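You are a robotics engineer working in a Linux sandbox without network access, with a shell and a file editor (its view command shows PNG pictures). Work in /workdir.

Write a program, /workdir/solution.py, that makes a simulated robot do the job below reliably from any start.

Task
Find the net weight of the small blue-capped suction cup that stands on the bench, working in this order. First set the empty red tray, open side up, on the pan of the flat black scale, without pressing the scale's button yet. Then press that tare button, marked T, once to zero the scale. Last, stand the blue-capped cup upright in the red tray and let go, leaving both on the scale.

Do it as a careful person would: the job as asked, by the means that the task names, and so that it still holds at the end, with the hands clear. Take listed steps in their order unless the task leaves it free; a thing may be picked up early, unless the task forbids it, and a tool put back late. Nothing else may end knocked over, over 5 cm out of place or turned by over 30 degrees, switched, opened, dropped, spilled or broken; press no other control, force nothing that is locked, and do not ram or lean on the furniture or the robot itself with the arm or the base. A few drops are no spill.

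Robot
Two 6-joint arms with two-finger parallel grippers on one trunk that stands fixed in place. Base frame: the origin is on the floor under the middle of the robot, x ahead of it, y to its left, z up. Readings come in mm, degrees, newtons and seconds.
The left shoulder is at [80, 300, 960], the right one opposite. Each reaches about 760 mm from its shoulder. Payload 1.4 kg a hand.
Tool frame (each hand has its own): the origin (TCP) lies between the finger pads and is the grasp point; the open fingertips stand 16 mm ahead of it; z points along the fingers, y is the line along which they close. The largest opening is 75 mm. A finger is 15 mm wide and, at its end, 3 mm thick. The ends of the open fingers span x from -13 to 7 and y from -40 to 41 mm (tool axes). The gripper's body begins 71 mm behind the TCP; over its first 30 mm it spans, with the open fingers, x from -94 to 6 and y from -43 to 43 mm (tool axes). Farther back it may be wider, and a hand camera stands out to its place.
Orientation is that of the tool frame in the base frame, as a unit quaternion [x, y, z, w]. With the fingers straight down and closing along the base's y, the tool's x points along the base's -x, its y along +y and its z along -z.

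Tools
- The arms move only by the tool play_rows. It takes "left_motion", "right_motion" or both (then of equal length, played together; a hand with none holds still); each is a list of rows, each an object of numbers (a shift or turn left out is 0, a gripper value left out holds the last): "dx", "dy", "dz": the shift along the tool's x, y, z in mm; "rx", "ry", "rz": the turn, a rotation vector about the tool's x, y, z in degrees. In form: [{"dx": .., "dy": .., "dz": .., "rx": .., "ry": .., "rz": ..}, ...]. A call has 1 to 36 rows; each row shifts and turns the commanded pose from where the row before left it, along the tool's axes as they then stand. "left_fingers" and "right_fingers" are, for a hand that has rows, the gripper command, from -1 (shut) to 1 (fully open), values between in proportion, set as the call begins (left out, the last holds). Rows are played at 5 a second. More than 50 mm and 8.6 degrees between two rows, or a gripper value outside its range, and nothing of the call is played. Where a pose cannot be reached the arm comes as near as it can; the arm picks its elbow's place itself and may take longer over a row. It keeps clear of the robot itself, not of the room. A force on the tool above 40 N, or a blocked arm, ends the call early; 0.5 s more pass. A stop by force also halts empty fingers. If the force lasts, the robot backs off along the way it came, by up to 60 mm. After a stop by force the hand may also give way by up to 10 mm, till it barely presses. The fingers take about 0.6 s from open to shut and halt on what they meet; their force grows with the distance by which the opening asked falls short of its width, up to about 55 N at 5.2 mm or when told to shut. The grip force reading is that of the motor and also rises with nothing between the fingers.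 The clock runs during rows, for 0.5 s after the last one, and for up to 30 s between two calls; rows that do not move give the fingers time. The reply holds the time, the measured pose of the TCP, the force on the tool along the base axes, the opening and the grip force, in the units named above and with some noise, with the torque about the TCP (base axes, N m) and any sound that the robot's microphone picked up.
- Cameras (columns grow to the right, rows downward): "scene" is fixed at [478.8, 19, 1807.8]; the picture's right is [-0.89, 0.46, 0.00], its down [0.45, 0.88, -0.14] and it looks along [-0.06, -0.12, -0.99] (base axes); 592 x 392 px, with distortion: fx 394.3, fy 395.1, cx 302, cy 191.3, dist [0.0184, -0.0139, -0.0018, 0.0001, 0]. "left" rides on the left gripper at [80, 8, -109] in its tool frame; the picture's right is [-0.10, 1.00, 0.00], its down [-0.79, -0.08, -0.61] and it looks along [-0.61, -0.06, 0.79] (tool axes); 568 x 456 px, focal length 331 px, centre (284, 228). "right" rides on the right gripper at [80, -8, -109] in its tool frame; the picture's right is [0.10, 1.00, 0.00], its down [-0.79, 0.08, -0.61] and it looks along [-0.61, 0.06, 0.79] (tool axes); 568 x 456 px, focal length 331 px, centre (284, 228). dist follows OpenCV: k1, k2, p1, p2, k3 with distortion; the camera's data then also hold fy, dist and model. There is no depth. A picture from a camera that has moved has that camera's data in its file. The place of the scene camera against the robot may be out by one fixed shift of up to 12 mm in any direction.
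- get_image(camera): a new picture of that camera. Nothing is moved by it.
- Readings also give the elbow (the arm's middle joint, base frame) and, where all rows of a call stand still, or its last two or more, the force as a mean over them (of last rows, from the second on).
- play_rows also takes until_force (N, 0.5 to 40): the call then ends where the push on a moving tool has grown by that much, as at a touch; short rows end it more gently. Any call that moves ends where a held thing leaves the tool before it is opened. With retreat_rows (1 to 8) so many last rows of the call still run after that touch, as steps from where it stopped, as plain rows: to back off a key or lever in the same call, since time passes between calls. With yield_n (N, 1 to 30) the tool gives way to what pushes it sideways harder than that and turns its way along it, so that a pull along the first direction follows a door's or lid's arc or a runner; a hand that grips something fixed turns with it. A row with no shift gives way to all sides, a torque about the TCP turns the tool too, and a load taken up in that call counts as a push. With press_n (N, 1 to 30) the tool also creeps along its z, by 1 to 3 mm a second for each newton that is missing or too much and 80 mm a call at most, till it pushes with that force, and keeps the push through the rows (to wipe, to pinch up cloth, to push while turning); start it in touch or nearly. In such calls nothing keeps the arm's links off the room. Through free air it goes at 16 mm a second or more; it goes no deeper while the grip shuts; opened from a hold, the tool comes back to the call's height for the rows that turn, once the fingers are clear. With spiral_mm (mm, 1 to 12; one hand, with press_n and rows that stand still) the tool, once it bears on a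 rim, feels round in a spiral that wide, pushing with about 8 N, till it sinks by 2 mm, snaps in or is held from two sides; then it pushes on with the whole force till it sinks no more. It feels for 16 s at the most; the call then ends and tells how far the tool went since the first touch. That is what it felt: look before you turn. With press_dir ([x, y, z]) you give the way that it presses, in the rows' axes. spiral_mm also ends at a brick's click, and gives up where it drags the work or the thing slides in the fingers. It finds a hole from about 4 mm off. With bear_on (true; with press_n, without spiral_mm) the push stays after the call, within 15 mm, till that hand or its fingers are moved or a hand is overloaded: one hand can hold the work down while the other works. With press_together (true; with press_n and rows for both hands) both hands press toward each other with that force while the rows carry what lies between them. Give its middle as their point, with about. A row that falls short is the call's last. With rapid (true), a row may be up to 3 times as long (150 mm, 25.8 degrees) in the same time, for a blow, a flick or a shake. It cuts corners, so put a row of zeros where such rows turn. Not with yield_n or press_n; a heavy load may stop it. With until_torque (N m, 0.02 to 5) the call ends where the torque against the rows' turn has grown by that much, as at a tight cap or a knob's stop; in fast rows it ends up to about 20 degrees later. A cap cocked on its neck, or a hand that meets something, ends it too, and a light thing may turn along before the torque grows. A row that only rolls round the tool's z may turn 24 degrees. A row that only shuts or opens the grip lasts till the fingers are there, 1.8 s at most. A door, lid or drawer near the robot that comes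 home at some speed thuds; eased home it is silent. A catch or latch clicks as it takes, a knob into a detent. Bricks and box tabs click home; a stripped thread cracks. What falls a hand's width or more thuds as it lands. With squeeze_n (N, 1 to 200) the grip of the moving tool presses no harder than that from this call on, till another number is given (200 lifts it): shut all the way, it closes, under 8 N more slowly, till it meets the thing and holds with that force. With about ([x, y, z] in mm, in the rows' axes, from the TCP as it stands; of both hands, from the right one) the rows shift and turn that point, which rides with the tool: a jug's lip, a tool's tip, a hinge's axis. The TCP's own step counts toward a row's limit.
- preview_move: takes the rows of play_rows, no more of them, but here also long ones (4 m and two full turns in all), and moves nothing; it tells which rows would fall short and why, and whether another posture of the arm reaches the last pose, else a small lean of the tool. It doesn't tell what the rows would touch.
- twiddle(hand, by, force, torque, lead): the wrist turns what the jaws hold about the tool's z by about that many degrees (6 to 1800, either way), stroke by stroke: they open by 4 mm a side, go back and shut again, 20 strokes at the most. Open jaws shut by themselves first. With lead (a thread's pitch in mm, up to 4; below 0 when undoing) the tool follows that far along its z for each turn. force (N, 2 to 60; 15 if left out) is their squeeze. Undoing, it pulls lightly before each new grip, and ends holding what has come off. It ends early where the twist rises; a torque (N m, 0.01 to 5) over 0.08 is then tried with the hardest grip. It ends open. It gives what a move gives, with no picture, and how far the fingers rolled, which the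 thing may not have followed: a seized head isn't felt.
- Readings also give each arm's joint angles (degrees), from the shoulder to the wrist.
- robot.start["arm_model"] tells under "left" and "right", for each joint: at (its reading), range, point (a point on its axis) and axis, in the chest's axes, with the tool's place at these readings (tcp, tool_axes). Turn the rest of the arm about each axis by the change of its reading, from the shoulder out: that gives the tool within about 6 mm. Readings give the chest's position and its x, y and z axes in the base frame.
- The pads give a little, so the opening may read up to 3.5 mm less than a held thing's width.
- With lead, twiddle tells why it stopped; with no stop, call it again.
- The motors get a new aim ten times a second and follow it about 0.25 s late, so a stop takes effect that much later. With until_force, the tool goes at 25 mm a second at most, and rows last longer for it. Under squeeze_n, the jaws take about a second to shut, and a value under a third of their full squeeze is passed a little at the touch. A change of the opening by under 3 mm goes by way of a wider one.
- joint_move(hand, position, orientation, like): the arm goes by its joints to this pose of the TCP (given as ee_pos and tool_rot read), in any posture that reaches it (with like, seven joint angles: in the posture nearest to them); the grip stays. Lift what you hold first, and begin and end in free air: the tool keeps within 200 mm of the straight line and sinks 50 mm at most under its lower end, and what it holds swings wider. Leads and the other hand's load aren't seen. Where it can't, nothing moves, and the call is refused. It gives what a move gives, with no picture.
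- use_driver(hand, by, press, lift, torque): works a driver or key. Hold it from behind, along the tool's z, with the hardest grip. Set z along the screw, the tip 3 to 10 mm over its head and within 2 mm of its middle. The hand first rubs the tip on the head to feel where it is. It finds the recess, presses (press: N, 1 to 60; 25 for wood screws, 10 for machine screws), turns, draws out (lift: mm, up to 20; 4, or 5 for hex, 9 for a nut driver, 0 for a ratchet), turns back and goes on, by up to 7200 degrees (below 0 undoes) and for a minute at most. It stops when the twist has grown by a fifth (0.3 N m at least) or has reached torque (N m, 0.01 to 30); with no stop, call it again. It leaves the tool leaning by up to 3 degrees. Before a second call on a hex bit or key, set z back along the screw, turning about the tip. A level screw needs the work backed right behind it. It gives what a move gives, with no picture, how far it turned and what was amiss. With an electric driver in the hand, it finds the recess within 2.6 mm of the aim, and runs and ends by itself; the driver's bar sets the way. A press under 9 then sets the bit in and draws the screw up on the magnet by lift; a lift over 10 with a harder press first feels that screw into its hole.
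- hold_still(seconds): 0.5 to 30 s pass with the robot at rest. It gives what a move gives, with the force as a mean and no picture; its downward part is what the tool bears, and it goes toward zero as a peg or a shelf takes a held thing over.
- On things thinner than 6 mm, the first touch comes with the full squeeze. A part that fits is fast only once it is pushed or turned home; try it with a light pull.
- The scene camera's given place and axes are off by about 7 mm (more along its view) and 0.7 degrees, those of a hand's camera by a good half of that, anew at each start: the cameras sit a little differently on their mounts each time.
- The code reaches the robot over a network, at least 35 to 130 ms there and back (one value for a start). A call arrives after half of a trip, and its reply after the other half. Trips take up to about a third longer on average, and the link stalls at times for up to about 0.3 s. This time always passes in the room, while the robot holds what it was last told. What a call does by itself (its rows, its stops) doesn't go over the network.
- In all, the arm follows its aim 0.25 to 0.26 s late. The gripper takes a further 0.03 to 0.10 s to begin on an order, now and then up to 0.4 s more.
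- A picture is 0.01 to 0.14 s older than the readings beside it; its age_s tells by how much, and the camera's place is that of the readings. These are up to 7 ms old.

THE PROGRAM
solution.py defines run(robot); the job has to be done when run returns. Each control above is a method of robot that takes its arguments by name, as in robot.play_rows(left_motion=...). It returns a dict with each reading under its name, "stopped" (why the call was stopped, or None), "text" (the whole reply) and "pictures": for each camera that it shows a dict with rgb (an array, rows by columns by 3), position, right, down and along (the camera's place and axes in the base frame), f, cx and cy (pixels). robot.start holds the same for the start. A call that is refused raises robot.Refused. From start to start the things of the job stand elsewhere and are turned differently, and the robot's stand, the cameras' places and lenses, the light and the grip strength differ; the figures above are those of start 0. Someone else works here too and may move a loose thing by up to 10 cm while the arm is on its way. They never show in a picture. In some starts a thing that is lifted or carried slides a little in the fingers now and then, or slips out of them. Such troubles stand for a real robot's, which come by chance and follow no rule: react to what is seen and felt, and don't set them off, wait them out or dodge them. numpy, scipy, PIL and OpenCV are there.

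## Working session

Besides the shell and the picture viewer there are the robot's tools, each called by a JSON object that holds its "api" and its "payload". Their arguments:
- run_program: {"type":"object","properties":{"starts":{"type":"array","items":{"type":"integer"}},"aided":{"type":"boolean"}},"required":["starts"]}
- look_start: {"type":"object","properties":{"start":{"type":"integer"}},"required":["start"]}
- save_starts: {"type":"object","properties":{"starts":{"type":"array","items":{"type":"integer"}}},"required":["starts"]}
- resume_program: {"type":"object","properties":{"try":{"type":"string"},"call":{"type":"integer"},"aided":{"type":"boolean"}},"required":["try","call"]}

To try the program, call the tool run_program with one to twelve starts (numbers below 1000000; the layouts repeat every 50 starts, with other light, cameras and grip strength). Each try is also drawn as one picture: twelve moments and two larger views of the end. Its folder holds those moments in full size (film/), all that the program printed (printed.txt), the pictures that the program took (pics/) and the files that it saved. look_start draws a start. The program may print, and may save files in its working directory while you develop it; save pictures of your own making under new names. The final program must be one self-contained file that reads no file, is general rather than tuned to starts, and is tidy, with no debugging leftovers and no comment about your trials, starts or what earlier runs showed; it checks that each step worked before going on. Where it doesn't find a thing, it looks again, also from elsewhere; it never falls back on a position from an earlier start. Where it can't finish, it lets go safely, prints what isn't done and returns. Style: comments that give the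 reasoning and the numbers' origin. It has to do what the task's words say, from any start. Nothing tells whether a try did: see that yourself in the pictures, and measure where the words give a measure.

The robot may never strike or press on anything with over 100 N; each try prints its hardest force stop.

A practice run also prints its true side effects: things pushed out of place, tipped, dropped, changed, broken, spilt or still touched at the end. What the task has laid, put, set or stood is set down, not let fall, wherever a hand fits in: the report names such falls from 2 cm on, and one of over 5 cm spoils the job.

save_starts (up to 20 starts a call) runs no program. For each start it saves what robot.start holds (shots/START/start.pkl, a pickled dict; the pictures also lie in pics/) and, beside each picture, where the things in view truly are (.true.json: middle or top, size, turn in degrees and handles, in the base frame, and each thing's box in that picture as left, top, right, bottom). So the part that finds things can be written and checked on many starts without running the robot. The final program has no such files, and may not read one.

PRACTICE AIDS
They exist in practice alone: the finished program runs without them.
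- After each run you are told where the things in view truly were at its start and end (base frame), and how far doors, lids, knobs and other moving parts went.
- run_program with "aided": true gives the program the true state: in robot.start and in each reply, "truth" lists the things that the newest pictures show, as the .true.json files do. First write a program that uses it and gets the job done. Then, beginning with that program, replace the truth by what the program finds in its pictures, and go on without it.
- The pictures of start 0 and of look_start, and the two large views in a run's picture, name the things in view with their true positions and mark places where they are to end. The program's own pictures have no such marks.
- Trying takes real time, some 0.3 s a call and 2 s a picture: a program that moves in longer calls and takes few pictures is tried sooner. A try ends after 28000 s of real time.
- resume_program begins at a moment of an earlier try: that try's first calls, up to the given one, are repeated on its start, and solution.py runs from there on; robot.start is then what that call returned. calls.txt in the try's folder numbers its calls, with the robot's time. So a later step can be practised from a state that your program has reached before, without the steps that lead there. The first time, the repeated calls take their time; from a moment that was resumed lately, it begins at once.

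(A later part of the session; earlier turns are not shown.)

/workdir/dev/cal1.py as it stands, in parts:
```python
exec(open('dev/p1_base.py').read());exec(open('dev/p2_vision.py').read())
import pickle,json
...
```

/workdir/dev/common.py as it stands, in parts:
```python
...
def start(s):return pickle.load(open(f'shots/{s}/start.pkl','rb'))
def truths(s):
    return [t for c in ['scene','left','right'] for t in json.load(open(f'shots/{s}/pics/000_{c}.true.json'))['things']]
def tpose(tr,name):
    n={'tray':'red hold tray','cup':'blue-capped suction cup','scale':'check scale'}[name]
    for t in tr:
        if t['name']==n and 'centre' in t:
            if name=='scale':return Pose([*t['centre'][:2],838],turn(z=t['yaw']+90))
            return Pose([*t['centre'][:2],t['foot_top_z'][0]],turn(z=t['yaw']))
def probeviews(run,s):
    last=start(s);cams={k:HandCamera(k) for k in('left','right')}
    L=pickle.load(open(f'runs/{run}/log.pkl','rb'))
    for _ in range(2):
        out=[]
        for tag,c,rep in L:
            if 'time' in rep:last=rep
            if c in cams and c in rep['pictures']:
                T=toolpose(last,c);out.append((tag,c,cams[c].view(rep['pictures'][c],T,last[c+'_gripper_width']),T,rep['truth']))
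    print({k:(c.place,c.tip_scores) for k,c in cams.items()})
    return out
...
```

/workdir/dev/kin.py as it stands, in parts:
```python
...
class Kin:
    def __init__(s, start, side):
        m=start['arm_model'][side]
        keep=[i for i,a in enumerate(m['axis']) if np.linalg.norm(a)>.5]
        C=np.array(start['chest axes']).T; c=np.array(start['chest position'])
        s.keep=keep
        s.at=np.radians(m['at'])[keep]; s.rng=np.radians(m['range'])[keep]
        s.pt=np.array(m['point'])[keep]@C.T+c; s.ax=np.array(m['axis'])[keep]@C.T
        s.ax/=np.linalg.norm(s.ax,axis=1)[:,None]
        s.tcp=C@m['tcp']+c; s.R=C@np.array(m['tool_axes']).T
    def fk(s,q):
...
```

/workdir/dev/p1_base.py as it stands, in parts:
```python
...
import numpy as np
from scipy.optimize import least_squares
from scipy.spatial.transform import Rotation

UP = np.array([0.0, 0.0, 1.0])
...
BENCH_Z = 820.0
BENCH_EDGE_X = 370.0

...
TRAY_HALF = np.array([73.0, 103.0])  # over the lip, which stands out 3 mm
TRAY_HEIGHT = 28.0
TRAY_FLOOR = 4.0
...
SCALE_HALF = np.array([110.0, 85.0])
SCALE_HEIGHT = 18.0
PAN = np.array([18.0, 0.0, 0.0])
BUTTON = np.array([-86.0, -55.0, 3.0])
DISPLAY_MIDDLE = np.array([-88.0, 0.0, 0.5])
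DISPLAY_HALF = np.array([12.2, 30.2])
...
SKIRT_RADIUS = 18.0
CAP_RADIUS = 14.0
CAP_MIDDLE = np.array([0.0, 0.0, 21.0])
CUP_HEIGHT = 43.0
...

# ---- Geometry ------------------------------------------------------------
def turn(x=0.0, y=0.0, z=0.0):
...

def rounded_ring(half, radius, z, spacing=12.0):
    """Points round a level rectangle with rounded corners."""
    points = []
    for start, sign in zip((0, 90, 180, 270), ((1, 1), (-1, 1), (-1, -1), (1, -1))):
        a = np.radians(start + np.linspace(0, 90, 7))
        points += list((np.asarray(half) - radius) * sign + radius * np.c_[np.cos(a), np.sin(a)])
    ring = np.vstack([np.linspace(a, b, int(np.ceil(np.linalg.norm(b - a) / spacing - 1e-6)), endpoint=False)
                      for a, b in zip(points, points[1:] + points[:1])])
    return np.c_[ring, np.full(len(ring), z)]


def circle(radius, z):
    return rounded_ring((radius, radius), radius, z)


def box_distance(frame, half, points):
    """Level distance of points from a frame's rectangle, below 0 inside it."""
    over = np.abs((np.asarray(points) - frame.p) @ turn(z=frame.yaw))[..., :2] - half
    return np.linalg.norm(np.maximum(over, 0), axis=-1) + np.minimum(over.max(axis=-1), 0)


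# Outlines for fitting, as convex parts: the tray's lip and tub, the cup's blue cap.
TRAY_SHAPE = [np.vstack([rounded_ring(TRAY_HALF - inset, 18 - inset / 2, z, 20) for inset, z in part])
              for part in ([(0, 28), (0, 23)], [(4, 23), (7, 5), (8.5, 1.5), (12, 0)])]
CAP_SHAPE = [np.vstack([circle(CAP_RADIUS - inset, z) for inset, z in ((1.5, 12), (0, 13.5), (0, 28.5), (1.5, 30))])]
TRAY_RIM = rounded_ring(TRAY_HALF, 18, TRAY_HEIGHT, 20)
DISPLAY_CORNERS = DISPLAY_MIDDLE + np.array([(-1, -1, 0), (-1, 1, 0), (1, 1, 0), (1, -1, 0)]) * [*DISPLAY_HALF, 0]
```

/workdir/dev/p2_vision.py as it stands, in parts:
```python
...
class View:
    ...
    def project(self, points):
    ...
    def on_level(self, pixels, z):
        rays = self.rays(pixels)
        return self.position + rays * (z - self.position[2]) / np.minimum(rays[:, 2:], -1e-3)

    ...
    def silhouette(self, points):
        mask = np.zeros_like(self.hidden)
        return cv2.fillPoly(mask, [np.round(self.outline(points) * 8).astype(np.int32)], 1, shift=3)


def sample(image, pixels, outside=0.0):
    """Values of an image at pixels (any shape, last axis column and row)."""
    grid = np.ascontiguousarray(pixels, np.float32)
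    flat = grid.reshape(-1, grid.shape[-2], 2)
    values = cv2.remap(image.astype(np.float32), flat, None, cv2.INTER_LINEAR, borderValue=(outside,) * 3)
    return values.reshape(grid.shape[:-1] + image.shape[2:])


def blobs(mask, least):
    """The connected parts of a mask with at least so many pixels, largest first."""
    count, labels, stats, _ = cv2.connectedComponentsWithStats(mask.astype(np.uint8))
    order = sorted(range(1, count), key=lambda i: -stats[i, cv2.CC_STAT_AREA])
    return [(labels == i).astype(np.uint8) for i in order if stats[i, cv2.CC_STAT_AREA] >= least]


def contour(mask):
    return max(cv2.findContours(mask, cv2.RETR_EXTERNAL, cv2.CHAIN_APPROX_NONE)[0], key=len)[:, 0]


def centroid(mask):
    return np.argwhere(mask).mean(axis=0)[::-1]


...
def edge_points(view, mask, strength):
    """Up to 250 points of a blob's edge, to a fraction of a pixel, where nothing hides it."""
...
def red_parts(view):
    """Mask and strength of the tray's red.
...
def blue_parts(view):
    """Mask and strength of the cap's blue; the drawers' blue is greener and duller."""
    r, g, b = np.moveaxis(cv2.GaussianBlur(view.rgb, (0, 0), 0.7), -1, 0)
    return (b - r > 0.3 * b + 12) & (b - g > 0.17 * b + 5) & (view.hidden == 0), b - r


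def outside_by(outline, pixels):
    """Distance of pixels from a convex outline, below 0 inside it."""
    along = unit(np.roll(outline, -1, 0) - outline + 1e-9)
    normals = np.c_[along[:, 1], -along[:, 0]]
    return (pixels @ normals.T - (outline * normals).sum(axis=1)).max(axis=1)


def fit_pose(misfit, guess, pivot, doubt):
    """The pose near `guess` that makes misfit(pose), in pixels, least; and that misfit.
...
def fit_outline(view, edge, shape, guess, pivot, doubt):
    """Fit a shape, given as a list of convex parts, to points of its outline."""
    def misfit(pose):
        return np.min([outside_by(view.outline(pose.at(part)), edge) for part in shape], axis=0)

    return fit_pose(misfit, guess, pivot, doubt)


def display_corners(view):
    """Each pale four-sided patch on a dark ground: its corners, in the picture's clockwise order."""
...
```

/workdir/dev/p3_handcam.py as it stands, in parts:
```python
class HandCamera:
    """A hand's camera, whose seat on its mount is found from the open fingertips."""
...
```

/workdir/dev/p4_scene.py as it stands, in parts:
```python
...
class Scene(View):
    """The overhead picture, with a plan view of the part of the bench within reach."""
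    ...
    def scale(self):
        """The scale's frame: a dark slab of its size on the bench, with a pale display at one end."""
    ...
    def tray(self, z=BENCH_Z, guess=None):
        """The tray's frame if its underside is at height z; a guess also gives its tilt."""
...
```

```bash
cd /workdir; python3 - <<'E'
s=open('dev/p1_base.py').read()
a=s.index("# ---- Geometry");b=s.index("def rounded_ring")
s=s[:a]+'''class Upset(Exception):
    """Things are not as the step expected: it has to look again and start anew."""


# ---- Geometry ------------------------------------------------------------
def xyz(x=0.0, y=0.0, z=0.0):
    return np.stack(np.broadcast_arrays(x, y, z), axis=-1).astype(float)


def turn(x=0.0, y=0.0, z=0.0):
    """Rotation matrices of rotation vectors."""
    vectors = xyz(x, y, z)
    return Rotation.from_rotvec(vectors.reshape(-1, 3), degrees=True).as_matrix().reshape(vectors.shape + (3,))


def turn_vector(R):
    return Rotation.from_matrix(R).as_rotvec(degrees=True)


def unit(v):
    return v / np.linalg.norm(v, axis=-1, keepdims=True)


def wrap(angle, period=360.0):
    return (angle + period / 2) % period - period / 2


def bearing(v):
    return np.degrees(np.arctan2(v[..., 1], v[..., 0]))


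def flat_distance(a, b):
    return np.linalg.norm(np.asarray(a)[..., :2] - np.asarray(b)[..., :2], axis=-1)


class Pose:
    """A frame, or an array of them: origin p, axes in the columns of R. `a @ b` chains two."""

    def __init__(self, p=(0, 0, 0), R=np.eye(3)):
        shape = np.broadcast_shapes(np.shape(p)[:-1], np.shape(R)[:-2])
        self.p, self.R = np.zeros(shape + (3,)) + p, np.zeros(shape + (3, 3)) + R

    @staticmethod
    def join(poses):
        return Pose(np.vstack([a.p.reshape(-1, 3) for a in poses]), np.vstack([a.R.reshape(-1, 3, 3) for a in poses]))

    def __getitem__(self, index):
        return Pose(self.p[index], self.R[index])

    def __matmul__(self, other):
        return Pose(self.p + (self.R @ other.p[..., None])[..., 0], self.R @ other.R)

    def at(self, points):
        """Where a point, or a list of points, given in this frame lies outside it."""
        if np.ndim(points) == 1:
            return self.p + self.R @ np.asarray(points, float)
        return self.p[..., None, :] + np.asarray(points, float) @ np.swapaxes(self.R, -1, -2)

    def inverse(self):
        back = Pose(R=np.swapaxes(self.R, -1, -2))
        return back @ Pose(-self.p)

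    def shifted(self, by):
        return Pose(self.p + by, self.R)

    def levelled(self, z):
        """The same place and heading, flat at height z."""
        return Pose(xyz(self.p[..., 0], self.p[..., 1], z), turn(z=self.yaw))

    @property
    def yaw(self):
        # From the y axis, which stays level when a hand leans forward.
        return wrap(bearing(self.R[..., 1]) - 90)

    @property
    def tilt(self):
        return np.degrees(np.arccos(np.clip(self.R[..., 2, 2], -1, 1)))


def hand_axes(heading, lean, roll=0.0):
    """Tool axes with the fingers down, then swung forward by `lean` and to the left by `roll`."""
    return turn(z=heading) @ turn(x=roll) @ turn(y=-np.asarray(lean)) @ np.diag([-1.0, 1.0, -1.0])


def grid(*axes):
    """Every combination of the given values, as one flat array for each."""
    return [a.ravel() for a in np.meshgrid(*axes, indexing="ij")]


'''+s[b:]
s=s.replace("from scipy.optimize import least_squares\n","")
s=s.replace("18 - inset / 2","19.5 - inset / 2").replace("[(0, 28), (0, 23)], [(4, 23), (7, 5), (8.5, 1.5), (12, 0)]","[(0, 28), (0, 23.5)], [(2.5, 24), (7.7, 6), (9.5, 1.8), (14, 0)]")
s=s.replace("((1.5, 12), (0, 13.5), (0, 28.5), (1.5, 30))","((1.7, 10.4), (0, 12.1), (0, 26.8), (0.8, 27.6))").replace("CAP_MIDDLE = np.array([0.0, 0.0, 21.0])","CAP_MIDDLE = np.array([0.0, 0.0, 19.0])").replace("TRAY_HALF, 18, TRAY_HEIGHT","TRAY_HALF, 19.5, TRAY_HEIGHT")
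open('dev/p1_base.py','w').write(s)
E
cat > dev/p5_close.py <<'E'
# ---- Close looks with a hand camera --------------------------------------
def close_tray(view, guess, pivot, doubt):
    """The tray's frame from its red outline, or None."""
    mask, strength = red_parts(view)
    near = cv2.dilate(view.silhouette(guess.at(np.vstack(TRAY_SHAPE))), np.ones((41, 41)))
    pieces = [b for b in blobs(mask, 400) if (b & near).any()]
    if not pieces:
        return None
    edge = np.vstack([edge_points(view, piece, strength) for piece in pieces])
    hull = cv2.convexHull(np.vstack([contour(piece) for piece in pieces]))[:, 0]
    edge = edge[outside_by(hull, edge) > -12]  # glare eats bays into the mask
    if len(edge) < 60:
        return None
    pose, misfit = fit_outline(view, edge, TRAY_SHAPE, guess, pivot, doubt)
    return pose if np.mean(np.abs(misfit) < 2) > 0.65 else None


def close_cup(view, guess, pivot, doubt):
    """The cup's frame from the outline of its blue cap, or None."""
    mask, strength = blue_parts(view)
    cap = guess.at(CAP_MIDDLE)
    # The stud may cut the cap's picture in two; closing joins the halves.
    joined = cv2.morphologyEx(mask.astype(np.uint8), cv2.MORPH_CLOSE, np.ones((7, 7)))
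    offers = [(view.on_level(centroid(b), cap[2])[0] - cap, b) for b in blobs(joined, 200)]
    for shift, blob in sorted(offers, key=lambda offer: np.linalg.norm(offer[0]))[:3]:
        edge = edge_points(view, blob, strength)
        if len(edge) < 40 or np.linalg.norm(shift) > 160:
            continue
        edge = edge[outside_by(cv2.convexHull(edge.astype(np.float32))[:, 0], edge) > -1]  # not the stud's notch
        pose, misfit = fit_outline(view, edge, CAP_SHAPE, guess.shifted(shift * (doubt[0] > 50)), pivot, doubt)
        if np.mean(np.abs(misfit) < 1.2) > 0.75:
            return pose
    return None


def face_of_scale(view, scale, middle, half, pixel):
    """A patch of the scale's top as its user reads it, `pixel` mm to a pixel."""
    x, y = np.meshgrid(*(np.arange(h, -h - 1e-6, -pixel) for h in half), indexing="ij")
    return sample(view.rgb[..., 1], view.project(scale.at((middle + xyz(x, y)).reshape(-1, 3))).reshape(*x.shape, 2))


def close_scale(view, guess, pivot, doubt):
    """The scale's frame from the display's corners and the T on its button, or None."""
    letter = np.zeros((29, 29), np.float32)  # 8 mm wide, 9.5 mm high, at 0.5 mm a pixel
    letter[5:9, 6:23] = letter[5:24, 12:17] = 1
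    letter = cv2.GaussianBlur(letter, (0, 0), 1)
    expected = view.project(guess.at(DISPLAY_CORNERS))
    best = (1.5, None)
    for quad in display_corners(view):
        quad = min((np.roll(quad, k, 0) for k in range(4)), key=lambda q: np.std(q - expected, axis=0).sum())
        pose, misfit = fit_pose(lambda p: (view.project(p.at(DISPLAY_CORNERS)) - quad).ravel(), guess, pivot, doubt)
        if np.abs(misfit).max() > 2.5:
            continue
        patch = face_of_scale(view, pose, BUTTON, (13, 13), 0.5)
        _, match, _, (column, row) = cv2.minMaxLoc(cv2.matchTemplate(patch, letter, cv2.TM_CCOEFF_NORMED))
        if match < 0.55:
            continue
        marks = np.vstack([quad, view.project(pose.at(BUTTON + xyz(12 - row, 12 - column) * 0.5))])
        model = np.vstack([DISPLAY_CORNERS, BUTTON])
        pose, misfit = fit_pose(lambda p: (view.project(p.at(model)) - marks).ravel(), guess, pivot, doubt)
        if np.abs(misfit).max() < best[0]:
            best = (np.abs(misfit).max(), pose)
    return best[1]


def glyph(mask):
    """A character's shape, stretched to a common size and scaled for correlation."""
    x, y, w, h = cv2.boundingRect(mask)
    shape = cv2.GaussianBlur(cv2.resize(mask[y:y + h, x:x + w].astype(np.float32), (20, 30)), (0, 0), 1)
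    return unit((shape - shape.mean()).ravel() + 1e-9)


def read_display(view, scale):
    """The grams shown, or None. The display writes a whole number and a g."""
    face = face_of_scale(view, scale, DISPLAY_MIDDLE, DISPLAY_HALF - 1, 0.2)
    marks = sorted(blobs(face < (np.percentile(face, 3) + np.percentile(face, 70)) / 2, 120), key=cv2.boundingRect)
    digits = [glyph(cv2.putText(np.zeros((130, 110), np.uint8), str(d), (15, 105), cv2.FONT_HERSHEY_SIMPLEX, 4, 1, 15))
              for d in range(10)]
    text = ""
    for mark in marks[:-1]:
        _, _, width, height = cv2.boundingRect(mark)
        text += "-" if height < 30 else "1" if width < 0.5 * height else str(np.argmax(np.dot(digits, glyph(mark))))
    return int(text) if text.removeprefix("-").isdigit() else None


E
cat > dev/p6_arm.py <<'E'
# ---- An arm --------------------------------------------------------------
class Arm:
    """One arm with its gripper and camera. Poses are in the frame of its own readings."""

    FULL_OPENING = 75.0
    # Most mm and degrees in one row (a row may have 50 and 8.6).
    FAST, CARRY, GENTLE = (36.0, 6.0), (20.0, 4.0), (8.0, 2.5)

    def __init__(self, robot, side):
        self.robot, self.side = robot, side
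        self.camera = HandCamera(side)
        model = robot.start["arm_model"][side]
        chest = Pose(robot.start["chest position"], np.transpose(robot.start["chest axes"]))
        self.base, shoulder, _, elbow, wrist, roll, spin = chest.at(model["point"])
        tool = chest @ Pose(model["tcp"], np.transpose(model["tool_axes"]))
        hub = spin + tool.R[:, 2] * ((roll - spin) @ tool.R[:, 2])  # where the last two axes meet
        self.shoulder = (flat_distance(shoulder, self.base), shoulder[2])
        self.links = np.linalg.norm([elbow - shoulder, wrist - elbow, hub - wrist], axis=1)
        self.hub = tool.inverse().at(hub)
        self.wrist_stop = self.joints(tool)[3] + model["range"][4][1] - model["at"][4]
        self.spin_stop = model["range"][6][1]
        self.read(robot.start)
        self.command = self.tool
        # Friction leaves each joint short of its aim by about this much; refined on the way.
        self.slack = np.array([0.2, 0.65, 0.65, 0.35, 0.3, 0.3])
        self.loaded, self.sag = False, np.zeros(6)
        # The turn that makes level things look tilted in the readings (with the arm
        # pointing ahead), and how much too high they look. None until first seen.
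        self.skew, self.rise = None, 0.0
        outward = 55 if side == "left" else -55
        self.rest = Pose([*(self.base + turn(z=outward) @ [250, 0, 0])[:2], BENCH_Z + 180], hand_axes(outward / 2, 10))

    def read(self, reply):
        self.tool = Pose(reply[f"{self.side}_ee_pos"], Rotation.from_quat(reply[f"{self.side}_tool_rot"]).as_matrix())
        self.opening = reply[f"{self.side}_gripper_width"]

    # Kinematics: a turning base, three parallel joints, then roll and spin about the hub.
    def solve(self, tool):
        """Joint angles for tool poses, and how many mm of reach each leaves over."""
        upper, fore, last = self.links
        hub = tool.at(self.hub)
        swing = bearing(hub - self.base)
        m = turn(z=-swing) @ tool.R @ np.diag([-1.0, 1.0, -1.0])
        pitch = -np.arctan2(m[..., 0, 2], m[..., 2, 2])
        roll, spin = -np.arcsin(np.clip(m[..., 1, 2], -1, 1)), np.arctan2(m[..., 1, 0], m[..., 1, 1])
        out = flat_distance(hub, self.base) - self.shoulder[0] - last * np.sin(pitch)
        up = hub[..., 2] - self.shoulder[1] + last * np.cos(pitch)
        span = np.hypot(out, up)
        elbow = np.arccos(np.clip((span ** 2 - upper ** 2 - fore ** 2) / (2 * upper * fore), -1, 0.99))
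        shoulder = np.arctan2(out, up) - np.arctan2(fore * np.sin(elbow), upper + fore * np.cos(elbow))
        angles = np.degrees([shoulder, elbow, np.pi - shoulder - elbow - pitch, roll, spin])
        return np.stack([swing, *angles], axis=-1), upper + fore - span

    def joints(self, tool):
        return self.solve(tool)[0]

    def forward(self, joints):
        swing, shoulder, elbow, wrist, roll, spin = np.moveaxis(joints, -1, 0)
        slopes = np.radians(np.stack([shoulder, shoulder + elbow, shoulder + elbow + wrist], axis=-1))
        hub = xyz(self.shoulder[0] + np.sin(slopes) @ self.links, 0, self.shoulder[1] + np.cos(slopes) @ self.links)
        axes = turn(y=shoulder + elbow + wrist - 180) @ turn(x=roll) @ turn(z=spin) @ np.diag([-1.0, 1.0, -1.0])
        return Pose([*self.base[:2], 0], turn(z=swing)) @ Pose(hub, axes) @ Pose(-self.hub)

    def leeway(self, tool):
        """How far, in mm, poses stay inside what the arm can do; a degree at the wrist is about 4 mm."""
        joints, spare = self.solve(tool)
        _, _, elbow, wrist, roll, spin = np.moveaxis(joints, -1, 0)
        return np.min([spare - 5, 4 * (150 - elbow), 4 * (self.wrist_stop - 2 - wrist),
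                       4 * (75 - np.abs(roll)), 4 * (self.spin_stop - 4 - np.abs(spin))], axis=0)

    # Motion
    def play(self, rows, **options):
        for first in range(0, len(rows), 36):
            reply = self.robot.play_rows(**{f"{self.side}_motion": rows[first:first + 36]}, **options)
            self.read(reply)
            if reply["stopped"]:
                self.command = self.tool  # as the robot does after a stop
                raise Upset(reply["stopped"])

    def follow(self, poses, pace, touching=False):
        """Go through poses, by the joints between them, easing in and out.

        Each joint is aimed past its goal by its slack, so that friction leaves
        it on the goal. Moves in free air teach that slack, or a load's sag.
        """
        knots = self.joints(Pose.join([self.tool, poses]))
        between = np.linspace(0, len(knots) - 1, 8 * len(knots))
        dense = np.stack([np.interp(between, range(len(knots)), k) for k in knots.T], axis=-1)
        path = self.forward(dense)
        steps = path[:-1].inverse() @ path[1:]
        effort = np.cumsum([0, *np.max([np.linalg.norm(steps.p, axis=1) / pace[0],
                                        np.linalg.norm(turn_vector(steps.R), axis=1) / pace[1]], axis=0)])
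        speed = np.convolve(np.ones(int(effort[-1]) + 1), np.ones(3))
        marks = effort[-1] * np.cumsum(speed) / speed.sum()
        lead, before, rows = self.joints(self.command) - knots[0] - self.sag, knots[0], []
        for joints in np.stack([np.interp(marks, effort, d) for d in dense.T], axis=-1):
            lead, before = np.clip(lead + 6 * (joints - before), -self.slack, self.slack), joints
            rows += self.rows_to(self.forward(joints + lead + self.sag))
        self.play(rows)
        miss = np.clip(knots[-1] - self.joints(self.tool), -1, 1) * (not touching)
        if self.loaded:
            self.sag = np.clip(self.sag + 0.6 * miss, -1.5, 1.5)
        else:
            self.slack = np.clip(self.slack + 0.35 * miss * lead / self.slack, 0.05, 1.5)

    def rows_to(self, aim):
        """Rows that take the commanded pose to `aim`."""
        step = self.command.inverse() @ aim
        spin = turn_vector(step.R)
        count = int(max(np.linalg.norm(step.p) / 48, np.linalg.norm(spin) / 8.3)) + 1
        self.command = aim
        return [dict(zip(("dx", "dy", "dz", "rx", "ry", "rz"),
                         (np.r_[step.p @ turn(*spin * i / count), spin] / count).tolist())) for i in range(count)]

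    def straight(self, goal, pace=GENTLE, touching=False):
        share = np.linspace(0, 1, 7)[1:, None]
        spin = turn_vector(self.tool.R.T @ goal.R) * share
        self.follow(Pose(self.tool.p + share * (goal.p - self.tool.p), self.tool.R @ turn(*spin.T)), pace, touching)

    def settle(self, goal, within, pace=GENTLE):
        """Go straight to a pose and make up for what the soft joints miss."""
        for _ in range(4):
            self.straight(goal, pace)
            if (np.abs(goal.p - self.tool.p) < within).all():
                break

    def set_fingers(self, opening, **options):
        """Open or shut the fingers and give them the time that this takes."""
        fingers = {f"{self.side}_fingers": 2 * opening / self.FULL_OPENING - 1}
        self.play([{"dx": 0.0}] * (4 if opening else 7), **fingers, **options)

    def within_reach(self, pose):
        """The pose, drawn in toward the shoulder as far as is needed to reach it."""
        inward = unit((self.base - pose.p) * [1, 1, 0])
        options = pose.shifted(np.arange(0, 150, 5)[:, None] * inward)
        return options[np.argmax(np.minimum(self.leeway(options), 3))]

    def rise_clear(self):
        """Straight up off the work, then on to a height where nothing on the bench is in the way."""
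        if self.tool.p[2] < TRAVEL_Z - 15:
            lifts = np.linspace(0, TRAVEL_Z - self.tool.p[2], 7)[1:]
            self.follow(Pose.join([self.within_reach(self.tool.shifted(UP * lift)) for lift in lifts]), self.CARRY)

    def travel(self, goal):
        self.rise_clear()
        if self.opening < self.FULL_OPENING - 1:
            self.set_fingers(self.FULL_OPENING)
        self.follow(self.within_reach(goal.shifted(UP * max(0, TRAVEL_Z - goal.p[2]))), self.FAST)

    def park(self):
        """Out of the scene camera's sight of the bench, and out of the other arm's way."""
        if np.linalg.norm(self.tool.p - self.rest.p) > 30:
            self.travel(self.rest)

    # Sight
    def view(self):
        picture = self.robot.get_image(camera=self.side)["pictures"][self.side]
        return self.camera.view(picture, self.tool, self.opening)

    def skew_at(self, tool):
        """The readings' error of attitude at tool poses. It sits in the joints, so it swings with the arm."""
        if self.skew is None:
            return np.eye(3)
        swing = turn(z=self.joints(tool)[..., 0])
        return swing @ self.skew @ np.swapaxes(swing, -1, -2)

    def as_read(self, tool):
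        """What the readings must show for the tool to be truly at these poses."""
        return Pose(tool.p + UP * self.rise, self.skew_at(tool) @ tool.R)

    def as_seen(self, thing):
        """Where a thing that truly has this frame appears from here."""
        return Pose(self.tool.p + UP * self.rise, self.skew_at(self.tool)) @ Pose(-self.tool.p) @ thing

    def learn_level(self, seen, z):
        """Take the readings' errors from how a thing looks that truly stands level at height z."""
        swing = turn(z=self.joints(self.tool)[0])
        self.skew = turn(*np.degrees(np.cross(UP, seen.R[:, 2] @ swing)))
        self.rise = self.tool.p[2] - z - (self.tool.p - seen.p) @ seen.R[:, 2]


E
sed -i 's/^BENCH_EDGE_X = 370.0/BENCH_EDGE_X = 370.0\nTRAVEL_Z = BENCH_Z + 120  # fingertips well over the tallest stack, the cup in the tray on the scale/' dev/p1_base.py
cat > dev/p7_plan.py <<'E'
# ---- Planning ------------------------------------------------------------
class Relief:
    """How high things stand over the bench, cell by cell, and where it is bare."""

    MARGIN = 8.0  # kept free round everything, for what the scene camera is off

    def __init__(self, scene, scale, tray, cup, moving):
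        """`moving` is the frame, tray or cup, of the thing that is about to be lifted away."""
        self.cells = np.dstack([Scene.ORIGIN + Scene.CELL * np.moveaxis(np.indices(Scene.CELLS), 0, -1),
                                np.full(Scene.CELLS, BENCH_Z)])
        pixels = scene.project(self.cells)
        from_scale = box_distance(scale, SCALE_HALF, self.cells)
        from_tray = box_distance(tray, TRAY_HALF, self.cells)
        from_cup = flat_distance(self.cells, cup.at(CAP_MIDDLE)) - (SKIRT_RADIUS if cup.tilt < 45 else 27)
        named = np.min([from_scale, from_tray, from_cup], axis=0) < 16  # with their shadows
        bare = cv2.medianBlur((sample(scene.bare, pixels) > 0.5).astype(np.uint8), 7)
        bench = cv2.fillPoly(np.zeros_like(bare), [cv2.convexHull(contour(blobs(bare | named, 1)[0]))], 1) > 0
        dark = cv2.medianBlur(((sample(scene.paleness, pixels, 1) < 0.3) & bench & ~named).astype(np.uint8), 9)
        self.free = (bare > 0) | named & (self.cells[..., 0] > BENCH_EDGE_X)
        self.button = scale.at(BUTTON)
        # Unknown dark things are taken to be as high as the other tray.
        self.height = np.max([40.0 * cv2.dilate(dark, np.ones((5, 5))), SCALE_HEIGHT * (from_scale < self.MARGIN)], 0)
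        if moving is not tray:
            wall = np.where(from_tray > -12 - self.MARGIN, TRAY_HEIGHT, TRAY_FLOOR)
            self.raise_to(tray.p[2] + wall, from_tray < self.MARGIN)
        if moving is not cup:
            self.raise_to(cup.at(CAP_MIDDLE)[2] + CUP_HEIGHT - CAP_MIDDLE[2], from_cup < self.MARGIN + 4)

    def raise_to(self, z, where):
        self.height = np.maximum(self.height, (z - BENCH_Z) * where)

    @staticmethod
    def look_up(chart, points):
        cell = np.clip(np.round((points[..., :2] - Scene.ORIGIN) / Scene.CELL).astype(int), 0, np.array(chart.shape) - 1)
        return chart[cell[..., 0], cell[..., 1]]

    def clearance(self, points):
        """The least height of each set of points over whatever is under them."""
        return (points[..., 2] - BENCH_Z - self.look_up(self.height, points)).min(axis=-1)

    def has_room(self, points):
        return self.look_up(self.free & (self.height == 0), points).all(axis=-1)


def hand_points(opening):
    """Points on the underside of the fingers, the gripper's body and the camera's 25 mm cube."""
    fingers = [(x, s * (opening / 2 + y), z) for z, front, thick in ((16, -4, 3), (-10, -22, 9), (-35, -50, 18))
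               for x in (front, 6) for y in (0, thick) for s in (-1, 1)]
    body = itertools.product((-94, -44, 6), (-60, -30, 0, 30, 60), [-68])
    camera = itertools.product((66, 94), (-20, 0, 20), (-97, -121))
    return np.array([*fingers, *body, *camera], float)


class Tray:
    """How the tray is seen and held: by a wall, one finger inside and one outside."""

    name = "tray"
    find = staticmethod(close_tray)
    opening, held_width, release = 42.0, (1.0, 9.0), 26.0
    squeeze = 200  # all there is: the whole tray hangs sideways from the pinch
    middle = xyz(z=TRAY_HEIGHT / 2)
    shape = np.vstack(TRAY_SHAPE)
    footprint = np.vstack([TRAY_RIM * [k, k, 0] for k in (1, 0.7, 0.35)])

    @staticmethod
    def grips():
        """Tool poses in the tray's frame, and what each costs."""
        side, way, lean, along = grid([0, 90, 180, 270], [-1, 1], np.arange(0, 51, 5), [-45, -22, 0, 22, 45])
        wall = np.where(side % 180, TRAY_HALF[1], TRAY_HALF[0]) - 6.5
        # The walls slope outward by 8 degrees; the fingers do the same, so the tray hangs level.
        # At 24 mm the fingertips stay 3 mm over the tray's floor.
        grips = Pose(R=turn(z=side)) @ Pose(xyz(wall, along, 24), hand_axes(90 * way, lean, 8 * way))
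        return grips, ((lean - 22) / 20) ** 2 + 0.5 * np.maximum(lean - 40, 0) + (along / 16) ** 2 + wall / 100

    @staticmethod
    def rests():
        x, y, yaw = grid(np.arange(450, 651, 25), np.arange(-250, 351, 30), np.arange(-180, 180, 15))
        return Pose(xyz(x, y, BENCH_Z), turn(z=yaw))


class Cup:
    """How the cup is seen and held: across its blue cap."""

    name = "cup"
    find = staticmethod(close_cup)
    opening, held_width, release = 62.0, (21.0, 37.0), 52.0
    squeeze = 25
    middle = CAP_MIDDLE
    shape = np.vstack([circle(SKIRT_RADIUS, 0), *CAP_SHAPE, circle(5, CUP_HEIGHT)])
    footprint = np.vstack([circle(SKIRT_RADIUS + 8, z)[::2] for z in (0, CUP_HEIGHT)])

    @staticmethod
    def grips():
        heading, lean = grid(np.arange(-180, 180, 15), np.arange(0, 46, 5))
        # At 23 mm the pads cover the cap and the fingertips stay over the skirt's brim.
        grips = Pose(xyz(z=23), hand_axes(heading, lean))
        return grips, ((lean - 20) / 20) ** 2 + 0.5 * np.maximum(lean - 40, 0)

    @staticmethod
    def rests():
        x, y, yaw = grid(np.arange(440, 601, 40), np.arange(-200, 201, 25), np.arange(-180, 180, 30))
        return Pose(xyz(x, y, BENCH_Z), turn(z=yaw))


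def reach_cost(leeway):
    """Nothing with 25 mm in hand for errors of sight, rising to the edge of reach."""
    return np.where(leeway > 0, 3 * np.clip(1 - leeway / 25, 0, 1) ** 2, np.inf)


def carry_path(arm, kind, grip, start, goal, relief):
    """The cheapest way for the held thing from over `start` to over `goal`: its frames and the cost.

    It stays low, so that a slip is only a short fall, and rises early over
    what is in the way. It had rather go round tall things and the button.
    """
    share = np.linspace(0, 1, 25)
    first, last = start @ grip, goal @ grip
    attitude = turn(z=-first.yaw) @ first.R
    pitch = turn_vector(attitude.T @ turn(z=-last.yaw) @ last.R)
    line = goal.at(kind.middle) - start.at(kind.middle)
    aside = unit(np.cross(UP, line) + 1e-6)
    ground = cv2.dilate(relief.height, np.ones((7, 7)))
    best = (None, np.inf)
    for bulge, haste in itertools.product((0, -40, 40, -90, 90), (1, 0.5, 2)):
        turned = share ** haste if haste >= 1 else 1 - (1 - share) ** 2
        axes = turn(z=first.yaw + turned * (last.yaw - first.yaw)) @ attitude @ turn(*np.outer(pitch, turned)) @ grip.R.T
        middles = start.at(kind.middle) + np.outer(share, line) + np.outer(bulge * np.sin(np.pi * share), aside)
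        path = Pose(middles, axes) @ Pose(-kind.middle)
        outline = path.at(kind.footprint)
        under = relief.look_up(ground, outline).max(axis=1)
        way = np.cumsum([0, *np.linalg.norm(np.diff(outline, axis=0), axis=2).max(axis=1)])
        height = (under - 0.8 * np.abs(way - way[:, None])).max(axis=1) + CARRY_GAP
        path = path.shifted(np.outer(BENCH_Z + height - path.at(kind.shape)[..., 2].min(axis=1), UP))
        cost = (reach_cost(arm.leeway(path @ grip).min() + 4) + way[-1] / 400
                + 4 * (under.max() > max(under[0], under[-1], SCALE_HEIGHT)) * (kind is Tray)
                + 4 * (flat_distance(outline, relief.button).min() < 18))
        if cost < best[1]:
            best = (path, cost)
    return best


def plan_move(arms, kind, start, goals, goal_costs, relief):
    """The arm, grip and destination for the thing's next move, or None.

    The destination is one of the goals; or, where no one grip reaches both ends
    well, a bare place on the bench from which a second grip does.
    """
    grips, grip_costs = kind.grips()

    def hold_costs(frames, opening):
        """By frame, arm and grip."""
        tools = frames[:, None] @ grips
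        costs = np.stack([reach_cost(np.minimum(arm.leeway(tools), arm.leeway(tools.shifted(UP * 35)) + 4))
                          for arm in arms], axis=1) + grip_costs / 2
        reached = np.isfinite(costs).any(axis=1)
        reached[reached] = relief.clearance(tools[reached].at(hand_points(opening))) > 1
        return np.where(reached[:, None], costs, np.inf)

    picking = hold_costs(Pose.join([start]), kind.opening)
    placing = hold_costs(goals, kind.release) + goal_costs[:, None, None]
    rests = kind.rests()
    rests = rests[relief.has_room(rests.at(kind.footprint * 1.1))]
    resting = hold_costs(rests, kind.opening)
    onward = np.minimum((resting + placing.min(axis=0)).min(axis=(1, 2), initial=np.inf),
                        30 + flat_distance(rests.p, goals.p[0]) / 20)  # or at least get nearer
    onward += flat_distance(rests.p, goals.p[0]) / 400 + 4  # a second grip is worth 4 of discomfort
    ends = Pose.join([goals, rests])
    totals = picking + np.concatenate([placing, resting + onward[:, None, None]])
    rough = totals + (flat_distance(ends.p, start.p) / 400)[:, None, None]
    best = (None, np.inf)
    for index in np.argsort(rough, axis=None)[:150]:
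        end, arm, grip = np.unravel_index(index, totals.shape)
        if rough[end, arm, grip] >= best[1] - 0.5:
            break
        cost = totals[end, arm, grip] + carry_path(arms[arm], kind, grips[grip], start, ends[end], relief)[1]
        if cost < best[1]:
            best = ((arms[arm], grips[grip], ends[end]), cost)
    return best[0]


def pan_goals(scale):
    """Frames for the tray on the pan that leave the display in sight and the button free for a finger."""
    ahead, askew, flip = grid([3, 8, 13], np.arange(-10, 31, 5), [0, 180])
    goals = scale @ Pose(PAN + xyz(ahead), turn(z=askew + flip))
    fit = np.array([leaves_controls_free(goals[i], scale, 8) for i in range(len(ahead))])
    return goals[fit], ((ahead / 10) ** 2 + (askew / 18) ** 2)[fit]


def leaves_controls_free(tray, scale, spare=0.0):
    """Whether the tray's lip stays off the display, and 24 mm (the finger's slope) from the button's middle."""
    return (box_distance(tray, TRAY_HALF, scale.at(BUTTON)) > 24 + spare
            and box_distance(tray, TRAY_HALF, scale.at(DISPLAY_CORNERS)).min() > spare - 5)


def tray_goals(tray):
    """Frames for the cup standing in the tray, the middle preferred."""
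    x, y, yaw = grid([-15, 0, 15], [-30, -15, 0, 15, 30], np.arange(-180, 180, 15))
    return tray @ Pose(xyz(x, y, TRAY_FLOOR), turn(z=yaw)), (np.hypot(x, y) / 25) ** 2


E
sed -i 's/^TRAVEL_Z = .*/&\nCARRY_GAP = 18.0  # under a carried thing: the arm may sag by a centimetre/' dev/p1_base.py
cat > dev/t_plan.py <<'E'
exec(open('dev/common.py').read())
import sys
class R: pass
for s in range(40):
    r=R();r.start=start(s);arms=[Arm(r,'left'),Arm(r,'right')];tr=truths(s)
    if s==0:
        for a in arms:print(a.joints(a.tool),a.forward(a.joints(a.tool)).p-a.tool.p,a.links,a.hub,a.wrist_stop,a.leeway(a.rest))
    v=Scene(r.start['pictures']['scene']);S,T,C=[tpose(tr,n) for n in('scale','tray','cup')]
    v.position+=S.p-v.scale().p
    out=f'{s} ';t=time.time()
    for kind in (Tray,Cup):
        for k in range(4):
            th=T if kind is Tray else C
            rel=Relief(v,S,T,C,th)
            if k==0 and kind is Tray:rel0=rel;T0=T;C0=C
            old=(box_distance(T0,TRAY_HALF,rel.cells)<25)|(flat_distance(rel.cells,C0.p)<40)
            rel.free=rel0.free;rel.height[old&(rel.height==40)]=0
            p=plan_move(arms,kind,th,*(pan_goals(S) if kind is Tray else tray_goals(T)),rel)
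            if p is None:out+=' NONE';break
            a,g,e=p;f=th@g;l=e@g;path,c=carry_path(a,kind,g,th,e,rel)
            out+=f" | {kind.name} {a.side[0]} g{g.p[:2].round().astype(int) if kind is Tray else ''} L{180-g.tilt:.0f} h{f.yaw:.0f}>{l.yaw:.0f} lw{a.leeway(f):.0f},{a.leeway(l):.0f} c{c:.1f} "
            if kind is Tray:T=e
            else:C=e
            if e.p[2]>830:out+=f"{(e.p-S.at(PAN))[:2].round()} {wrap(e.yaw,180):.0f}";break
            out+=f'REST{e.p[:2]}'
    print(out,'%.1fs'%(time.time()-t))
E
python3 dev/t_plan.py
```

```text
[ 0.24  4.36 77.78 98.67 -0.46 -0.13] [0. 0. 0.] [263.98 252.19  73.93] [ -44.01   -0.02 -166.34] 101.76107791323663 55.71710526015613
[ 4.15 -1.64 83.64 97.98  0.34 -4.15] [0. 0. 0.] [264.01 252.23  73.98] [ -44.     -0.04 -166.26] 101.75164537862598 55.73489314656376
0  | tray r g[  0 -96] L21 h109>0 lw61,50 c1.4 [3. 0.] 0 | cup r g L20 h26>-45 lw142,46 c0.9 [3. 0.] 0 3.3s
1  | tray l g[66  0] L41 h10>-90 lw30,51 c1.0 [3. 0.] 0 | cup l g L40 h61>-45 lw116,31 c1.1 [-12.   0.] -75 0.8s
2  | tray r g[-66   0] L21 h-4>-90 lw91,109 c1.2 [3. 0.] 0 | cup r g L20 h56>-45 lw35,39 c1.2 [3. 0.] -15 4.7s
3  | tray l g[66  0] L36 h28>0 lw26,90 c0.4 REST[550.  20.] | tray r g[-66   0] L26 h-0>-85 lw35,27 c0.9 [3. 0.] 5 | cup l g L20 h-44>-45 lw84,39 c0.5 REST[480.   0.] | cup r g L20 h15>-10 lw37,38 c0.5 [3. 0.] 5 2.6s
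4  | tray r g[ 0 96] L31 h-32>-0 lw63,41 c1.0 [3. 0.] 0 | cup r g L25 h16>15 lw44,59 c1.1 [3. 0.] -90 3.8s
5  | tray r g[66  0] L21 h-56>-90 lw43,113 c0.8 [3. 0.] 0 | cup r g L30 h44>-60 lw25,62 c1.3 [3. 0.] -60 3.1s
6  | tray l g[-66   0] L21 h-77>-90 lw137,99 c0.7 [3. 0.] 0 | cup l g L20 h54>-15 lw53,33 c1.3 [3. 0.] 75 1.0s
7  | tray l g[66  0] L41 h22>-15 lw37,37 c0.3 REST[600. -10.] | tray r g[-66   0] L31 h-15>-85 lw33,30 c0.8 [3. 0.] 5 | cup r g L25 h1>65 lw33,43 c0.7 [3. 0.] -25 3.7s
8  | tray r g[66  0] L26 h18>-90 lw41,111 c1.2 [3. 0.] 0 | cup r g L35 h54>60 lw30,51 c1.3 [3. 0.] -75 4.1s
9  | tray r g[ 0 96] L41 h46>0 lw21,106 c0.9 [3. 0.] 0 | cup r g L25 h8>-30 lw42,63 c0.9 [3. 0.] 75 3.0s
10  | tray r g[66  0] L26 h3>-90 lw40,100 c1.1 [3. 0.] 0 | cup r g L30 h14>0 lw38,98 c1.0 [3. 0.] 60 2.1s
11  | tray r g[ 0 96] L36 h73>0 lw38,29 c0.9 [3. 0.] 0 | cup l g L40 h-45>-45 lw121,15 c1.4 [-12.  30.] -75 0.8s
12  | tray r g[  0 -96] L26 h-66>-0 lw51,42 c0.9 [3. 0.] 0 | cup r g L35 h43>0 lw33,116 c1.0 [3. 0.] -30 2.2s
13  | tray r g[  0 -96] L41 h86>0 lw15,38 c1.4 [3. 0.] 0 | cup l g L40 h-35>-45 lw121,15 c1.6 [-12.  15.] -15 2.0s
14  | tray r g[66  0] L17 h-12>-85 lw41,29 c0.8 [3. 0.] 5 | cup l g L20 h72>-60 lw38,36 c1.1 REST[480.   0.] | cup r g L20 h60>20 lw36,32 c0.6 [3. 0.] -70 1.9s
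15  | tray r g[-66   0] L21 h-3>-90 lw114,145 c1.2 [3. 0.] 0 | cup r g L30 h28>15 lw41,129 c1.1 [3. 0.] 0 2.1s
16  | tray r g[-66   0] L31 h-3>-85 lw44,36 c0.9 [3. 0.] 5 | cup l g L30 h9>0 lw32,33 c0.7 REST[480. -50.] | cup r g L20 h90>-10 lw46,46 c0.5 [3. 0.] 50 2.0s
17  | tray r g[ 0 96] L41 h18>-0 lw18,121 c1.1 [3. 0.] 0 | cup r g L20 h86>60 lw34,35 c1.0 [3. 0.] -15 4.0s
18  | tray r g[ 0 96] L36 h-20>-0 lw28,158 c0.8 [3. 0.] 0 | cup r g L40 h60>60 lw12,125 c1.9 [3. 0.] -75 1.4s
19  | tray r g[-66 -22] L46 h36>90 lw23,53 c0.9 [3. 0.] 0 | cup l g L20 h-9>15 lw188,84 c0.5 REST[440.  50.] | cup r g L20 h15>60 lw34,37 c0.8 [3. 0.] -45 3.4s
20  | tray r g[-66   0] L21 h63>90 lw100,93 c0.7 [3. 0.] 0 | cup l g L20 h-74>-30 lw96,40 c0.6 REST[480.   0.] | cup r g L20 h15>-15 lw37,55 c0.8 [3. 0.] -60 3.0s
21  | tray r g[-66   0] L21 h90>90 lw117,112 c0.7 [3. 0.] 0 | cup l g L20 h25>-15 lw84,37 c0.5 REST[480.   0.] | cup r g L20 h30>45 lw39,42 c0.6 [3. 0.] -15 1.6s
22  | tray l g[-66   0] L21 h1>-90 lw110,46 c1.1 [3. 0.] 0 | cup l g L35 h34>-45 lw188,41 c1.3 [3. 0.] -90 1.0s
23  | tray l g[-22  96] L41 h30>0 lw46,15 c1.4 [3. 0.] 0 | cup l g L20 h-79>0 lw48,32 c0.7 REST[480.   0.] | cup r g L20 h45>45 lw38,39 c0.5 [3. 0.] 0 1.9s
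24  | tray r g[66  0] L21 h-3>-90 lw74,60 c1.0 [3. 0.] 0 | cup l g L25 h12>-30 lw33,29 c0.6 REST[520.   0.] | cup r g L25 h30>-15 lw29,37 c0.7 [3. 0.] 45 2.3s
25  | tray l g[-66   0] L36 h44>-60 lw27,46 c0.9 REST[500. 110.] | tray r g[66  0] L31 h120>90 lw29,105 c0.7 [3. 0.] 0 | cup l g L40 h-31>-45 lw97,17 c1.4 [-12.  15.] 90 3.1s
26  | tray r g[-22 -96] L36 h88>15 lw111,25 c0.9 [3. 0.] 15 | cup l g L40 h3>-45 lw142,30 c1.1 [-15.  11.] -15 0.6s
27  | tray l g[ 0 96] L36 h70>0 lw53,36 c0.9 [3. 0.] 0 | cup l g L40 h68>-45 lw74,20 c1.3 [-12.  15.] 30 0.8s
28  | tray l g[-22  96] L41 h25>0 lw106,17 c1.2 [3. 0.] 0 | cup l g L20 h-98>0 lw93,32 c0.7 REST[480.   0.] | cup r g L20 h45>45 lw39,39 c0.5 [3. 0.] 60 2.8s
29  | tray r g[ 22 -96] L36 h63>0 lw21,66 c1.1 [3. 0.] 0 | cup l g L20 h-13>-90 lw183,56 c0.7 REST[480.  75.] | cup r g L30 h45>15 lw36,82 c0.7 [3. 0.] -30 1.5s
30  | tray l g[66  0] L31 h-60>-90 lw32,58 c0.3 REST[575.  20.] | tray r g[66  0] L26 h90>90 lw28,114 c0.6 [3. 0.] 0 | cup r g L30 h29>-0 lw34,88 c0.8 [3. 0.] 60 1.4s
31  | tray r g[-66   0] L21 h-12>-90 lw127,111 c1.0 [3. 0.] 0 | cup r g L30 h39>45 lw33,51 c1.0 [3. 0.] -60 1.5s
32  | tray r g[  0 -96] L41 h69>0 lw18,39 c1.2 [3. 0.] 0 | cup r g L45 h50>45 lw24,76 c1.0 [3. 0.] 0 1.2s
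33  | tray r g[  0 -96] L26 h87>0 lw30,45 c1.1 [3. 0.] 0 | cup r g L20 h-25>60 lw34,37 c0.8 [3. 0.] -75 2.6s
34  | tray r g[ 0 96] L41 h13>-0 lw29,144 c0.6 [3. 0.] 0 | cup l g L20 h55>-45 lw100,39 c0.8 REST[480.   0.] | cup r g L20 h45>15 lw39,42 c0.5 [3. 0.] 30 2.5s
35  | tray r g[66  0] L21 h105>90 lw38,53 c0.9 [3. 0.] 0 | cup r g L40 h49>30 lw25,161 c1.3 [3. 0.] -15 2.9s
36  | tray l g[66  0] L31 h29>75 lw30,27 c0.4 REST[575.  80.] | tray r g[ 0 96] L31 h-15>-0 lw31,101 c0.7 [3. 0.] 0 | cup r g L25 h53>0 lw31,58 c0.8 [3. 0.] 45 2.0s
37  | tray l g[-66   0] L31 h30>-15 lw24,92 c0.5 REST[525.  80.] | tray r g[66  0] L26 h-15>-80 lw33,23 c0.8 [3. 0.] 10 | cup r g L40 h52>70 lw36,64 c0.9 [3. 0.] 55 3.7s
38  | tray r g[-66   0] L31 h1>-85 lw30,38 c1.1 [3. 0.] 5 | cup l g L30 h-8>-45 lw25,35 c0.8 REST[520. -25.] | cup r g L25 h60>5 lw33,34 c0.5 [3. 0.] 35 1.9s
39  | tray l g[66  0] L41 h37>-90 lw17,62 c1.9 [3. 0.] 0 | cup l g L40 h-85>-30 lw118,31 c0.9 [3. 0.] -30 1.4s
```

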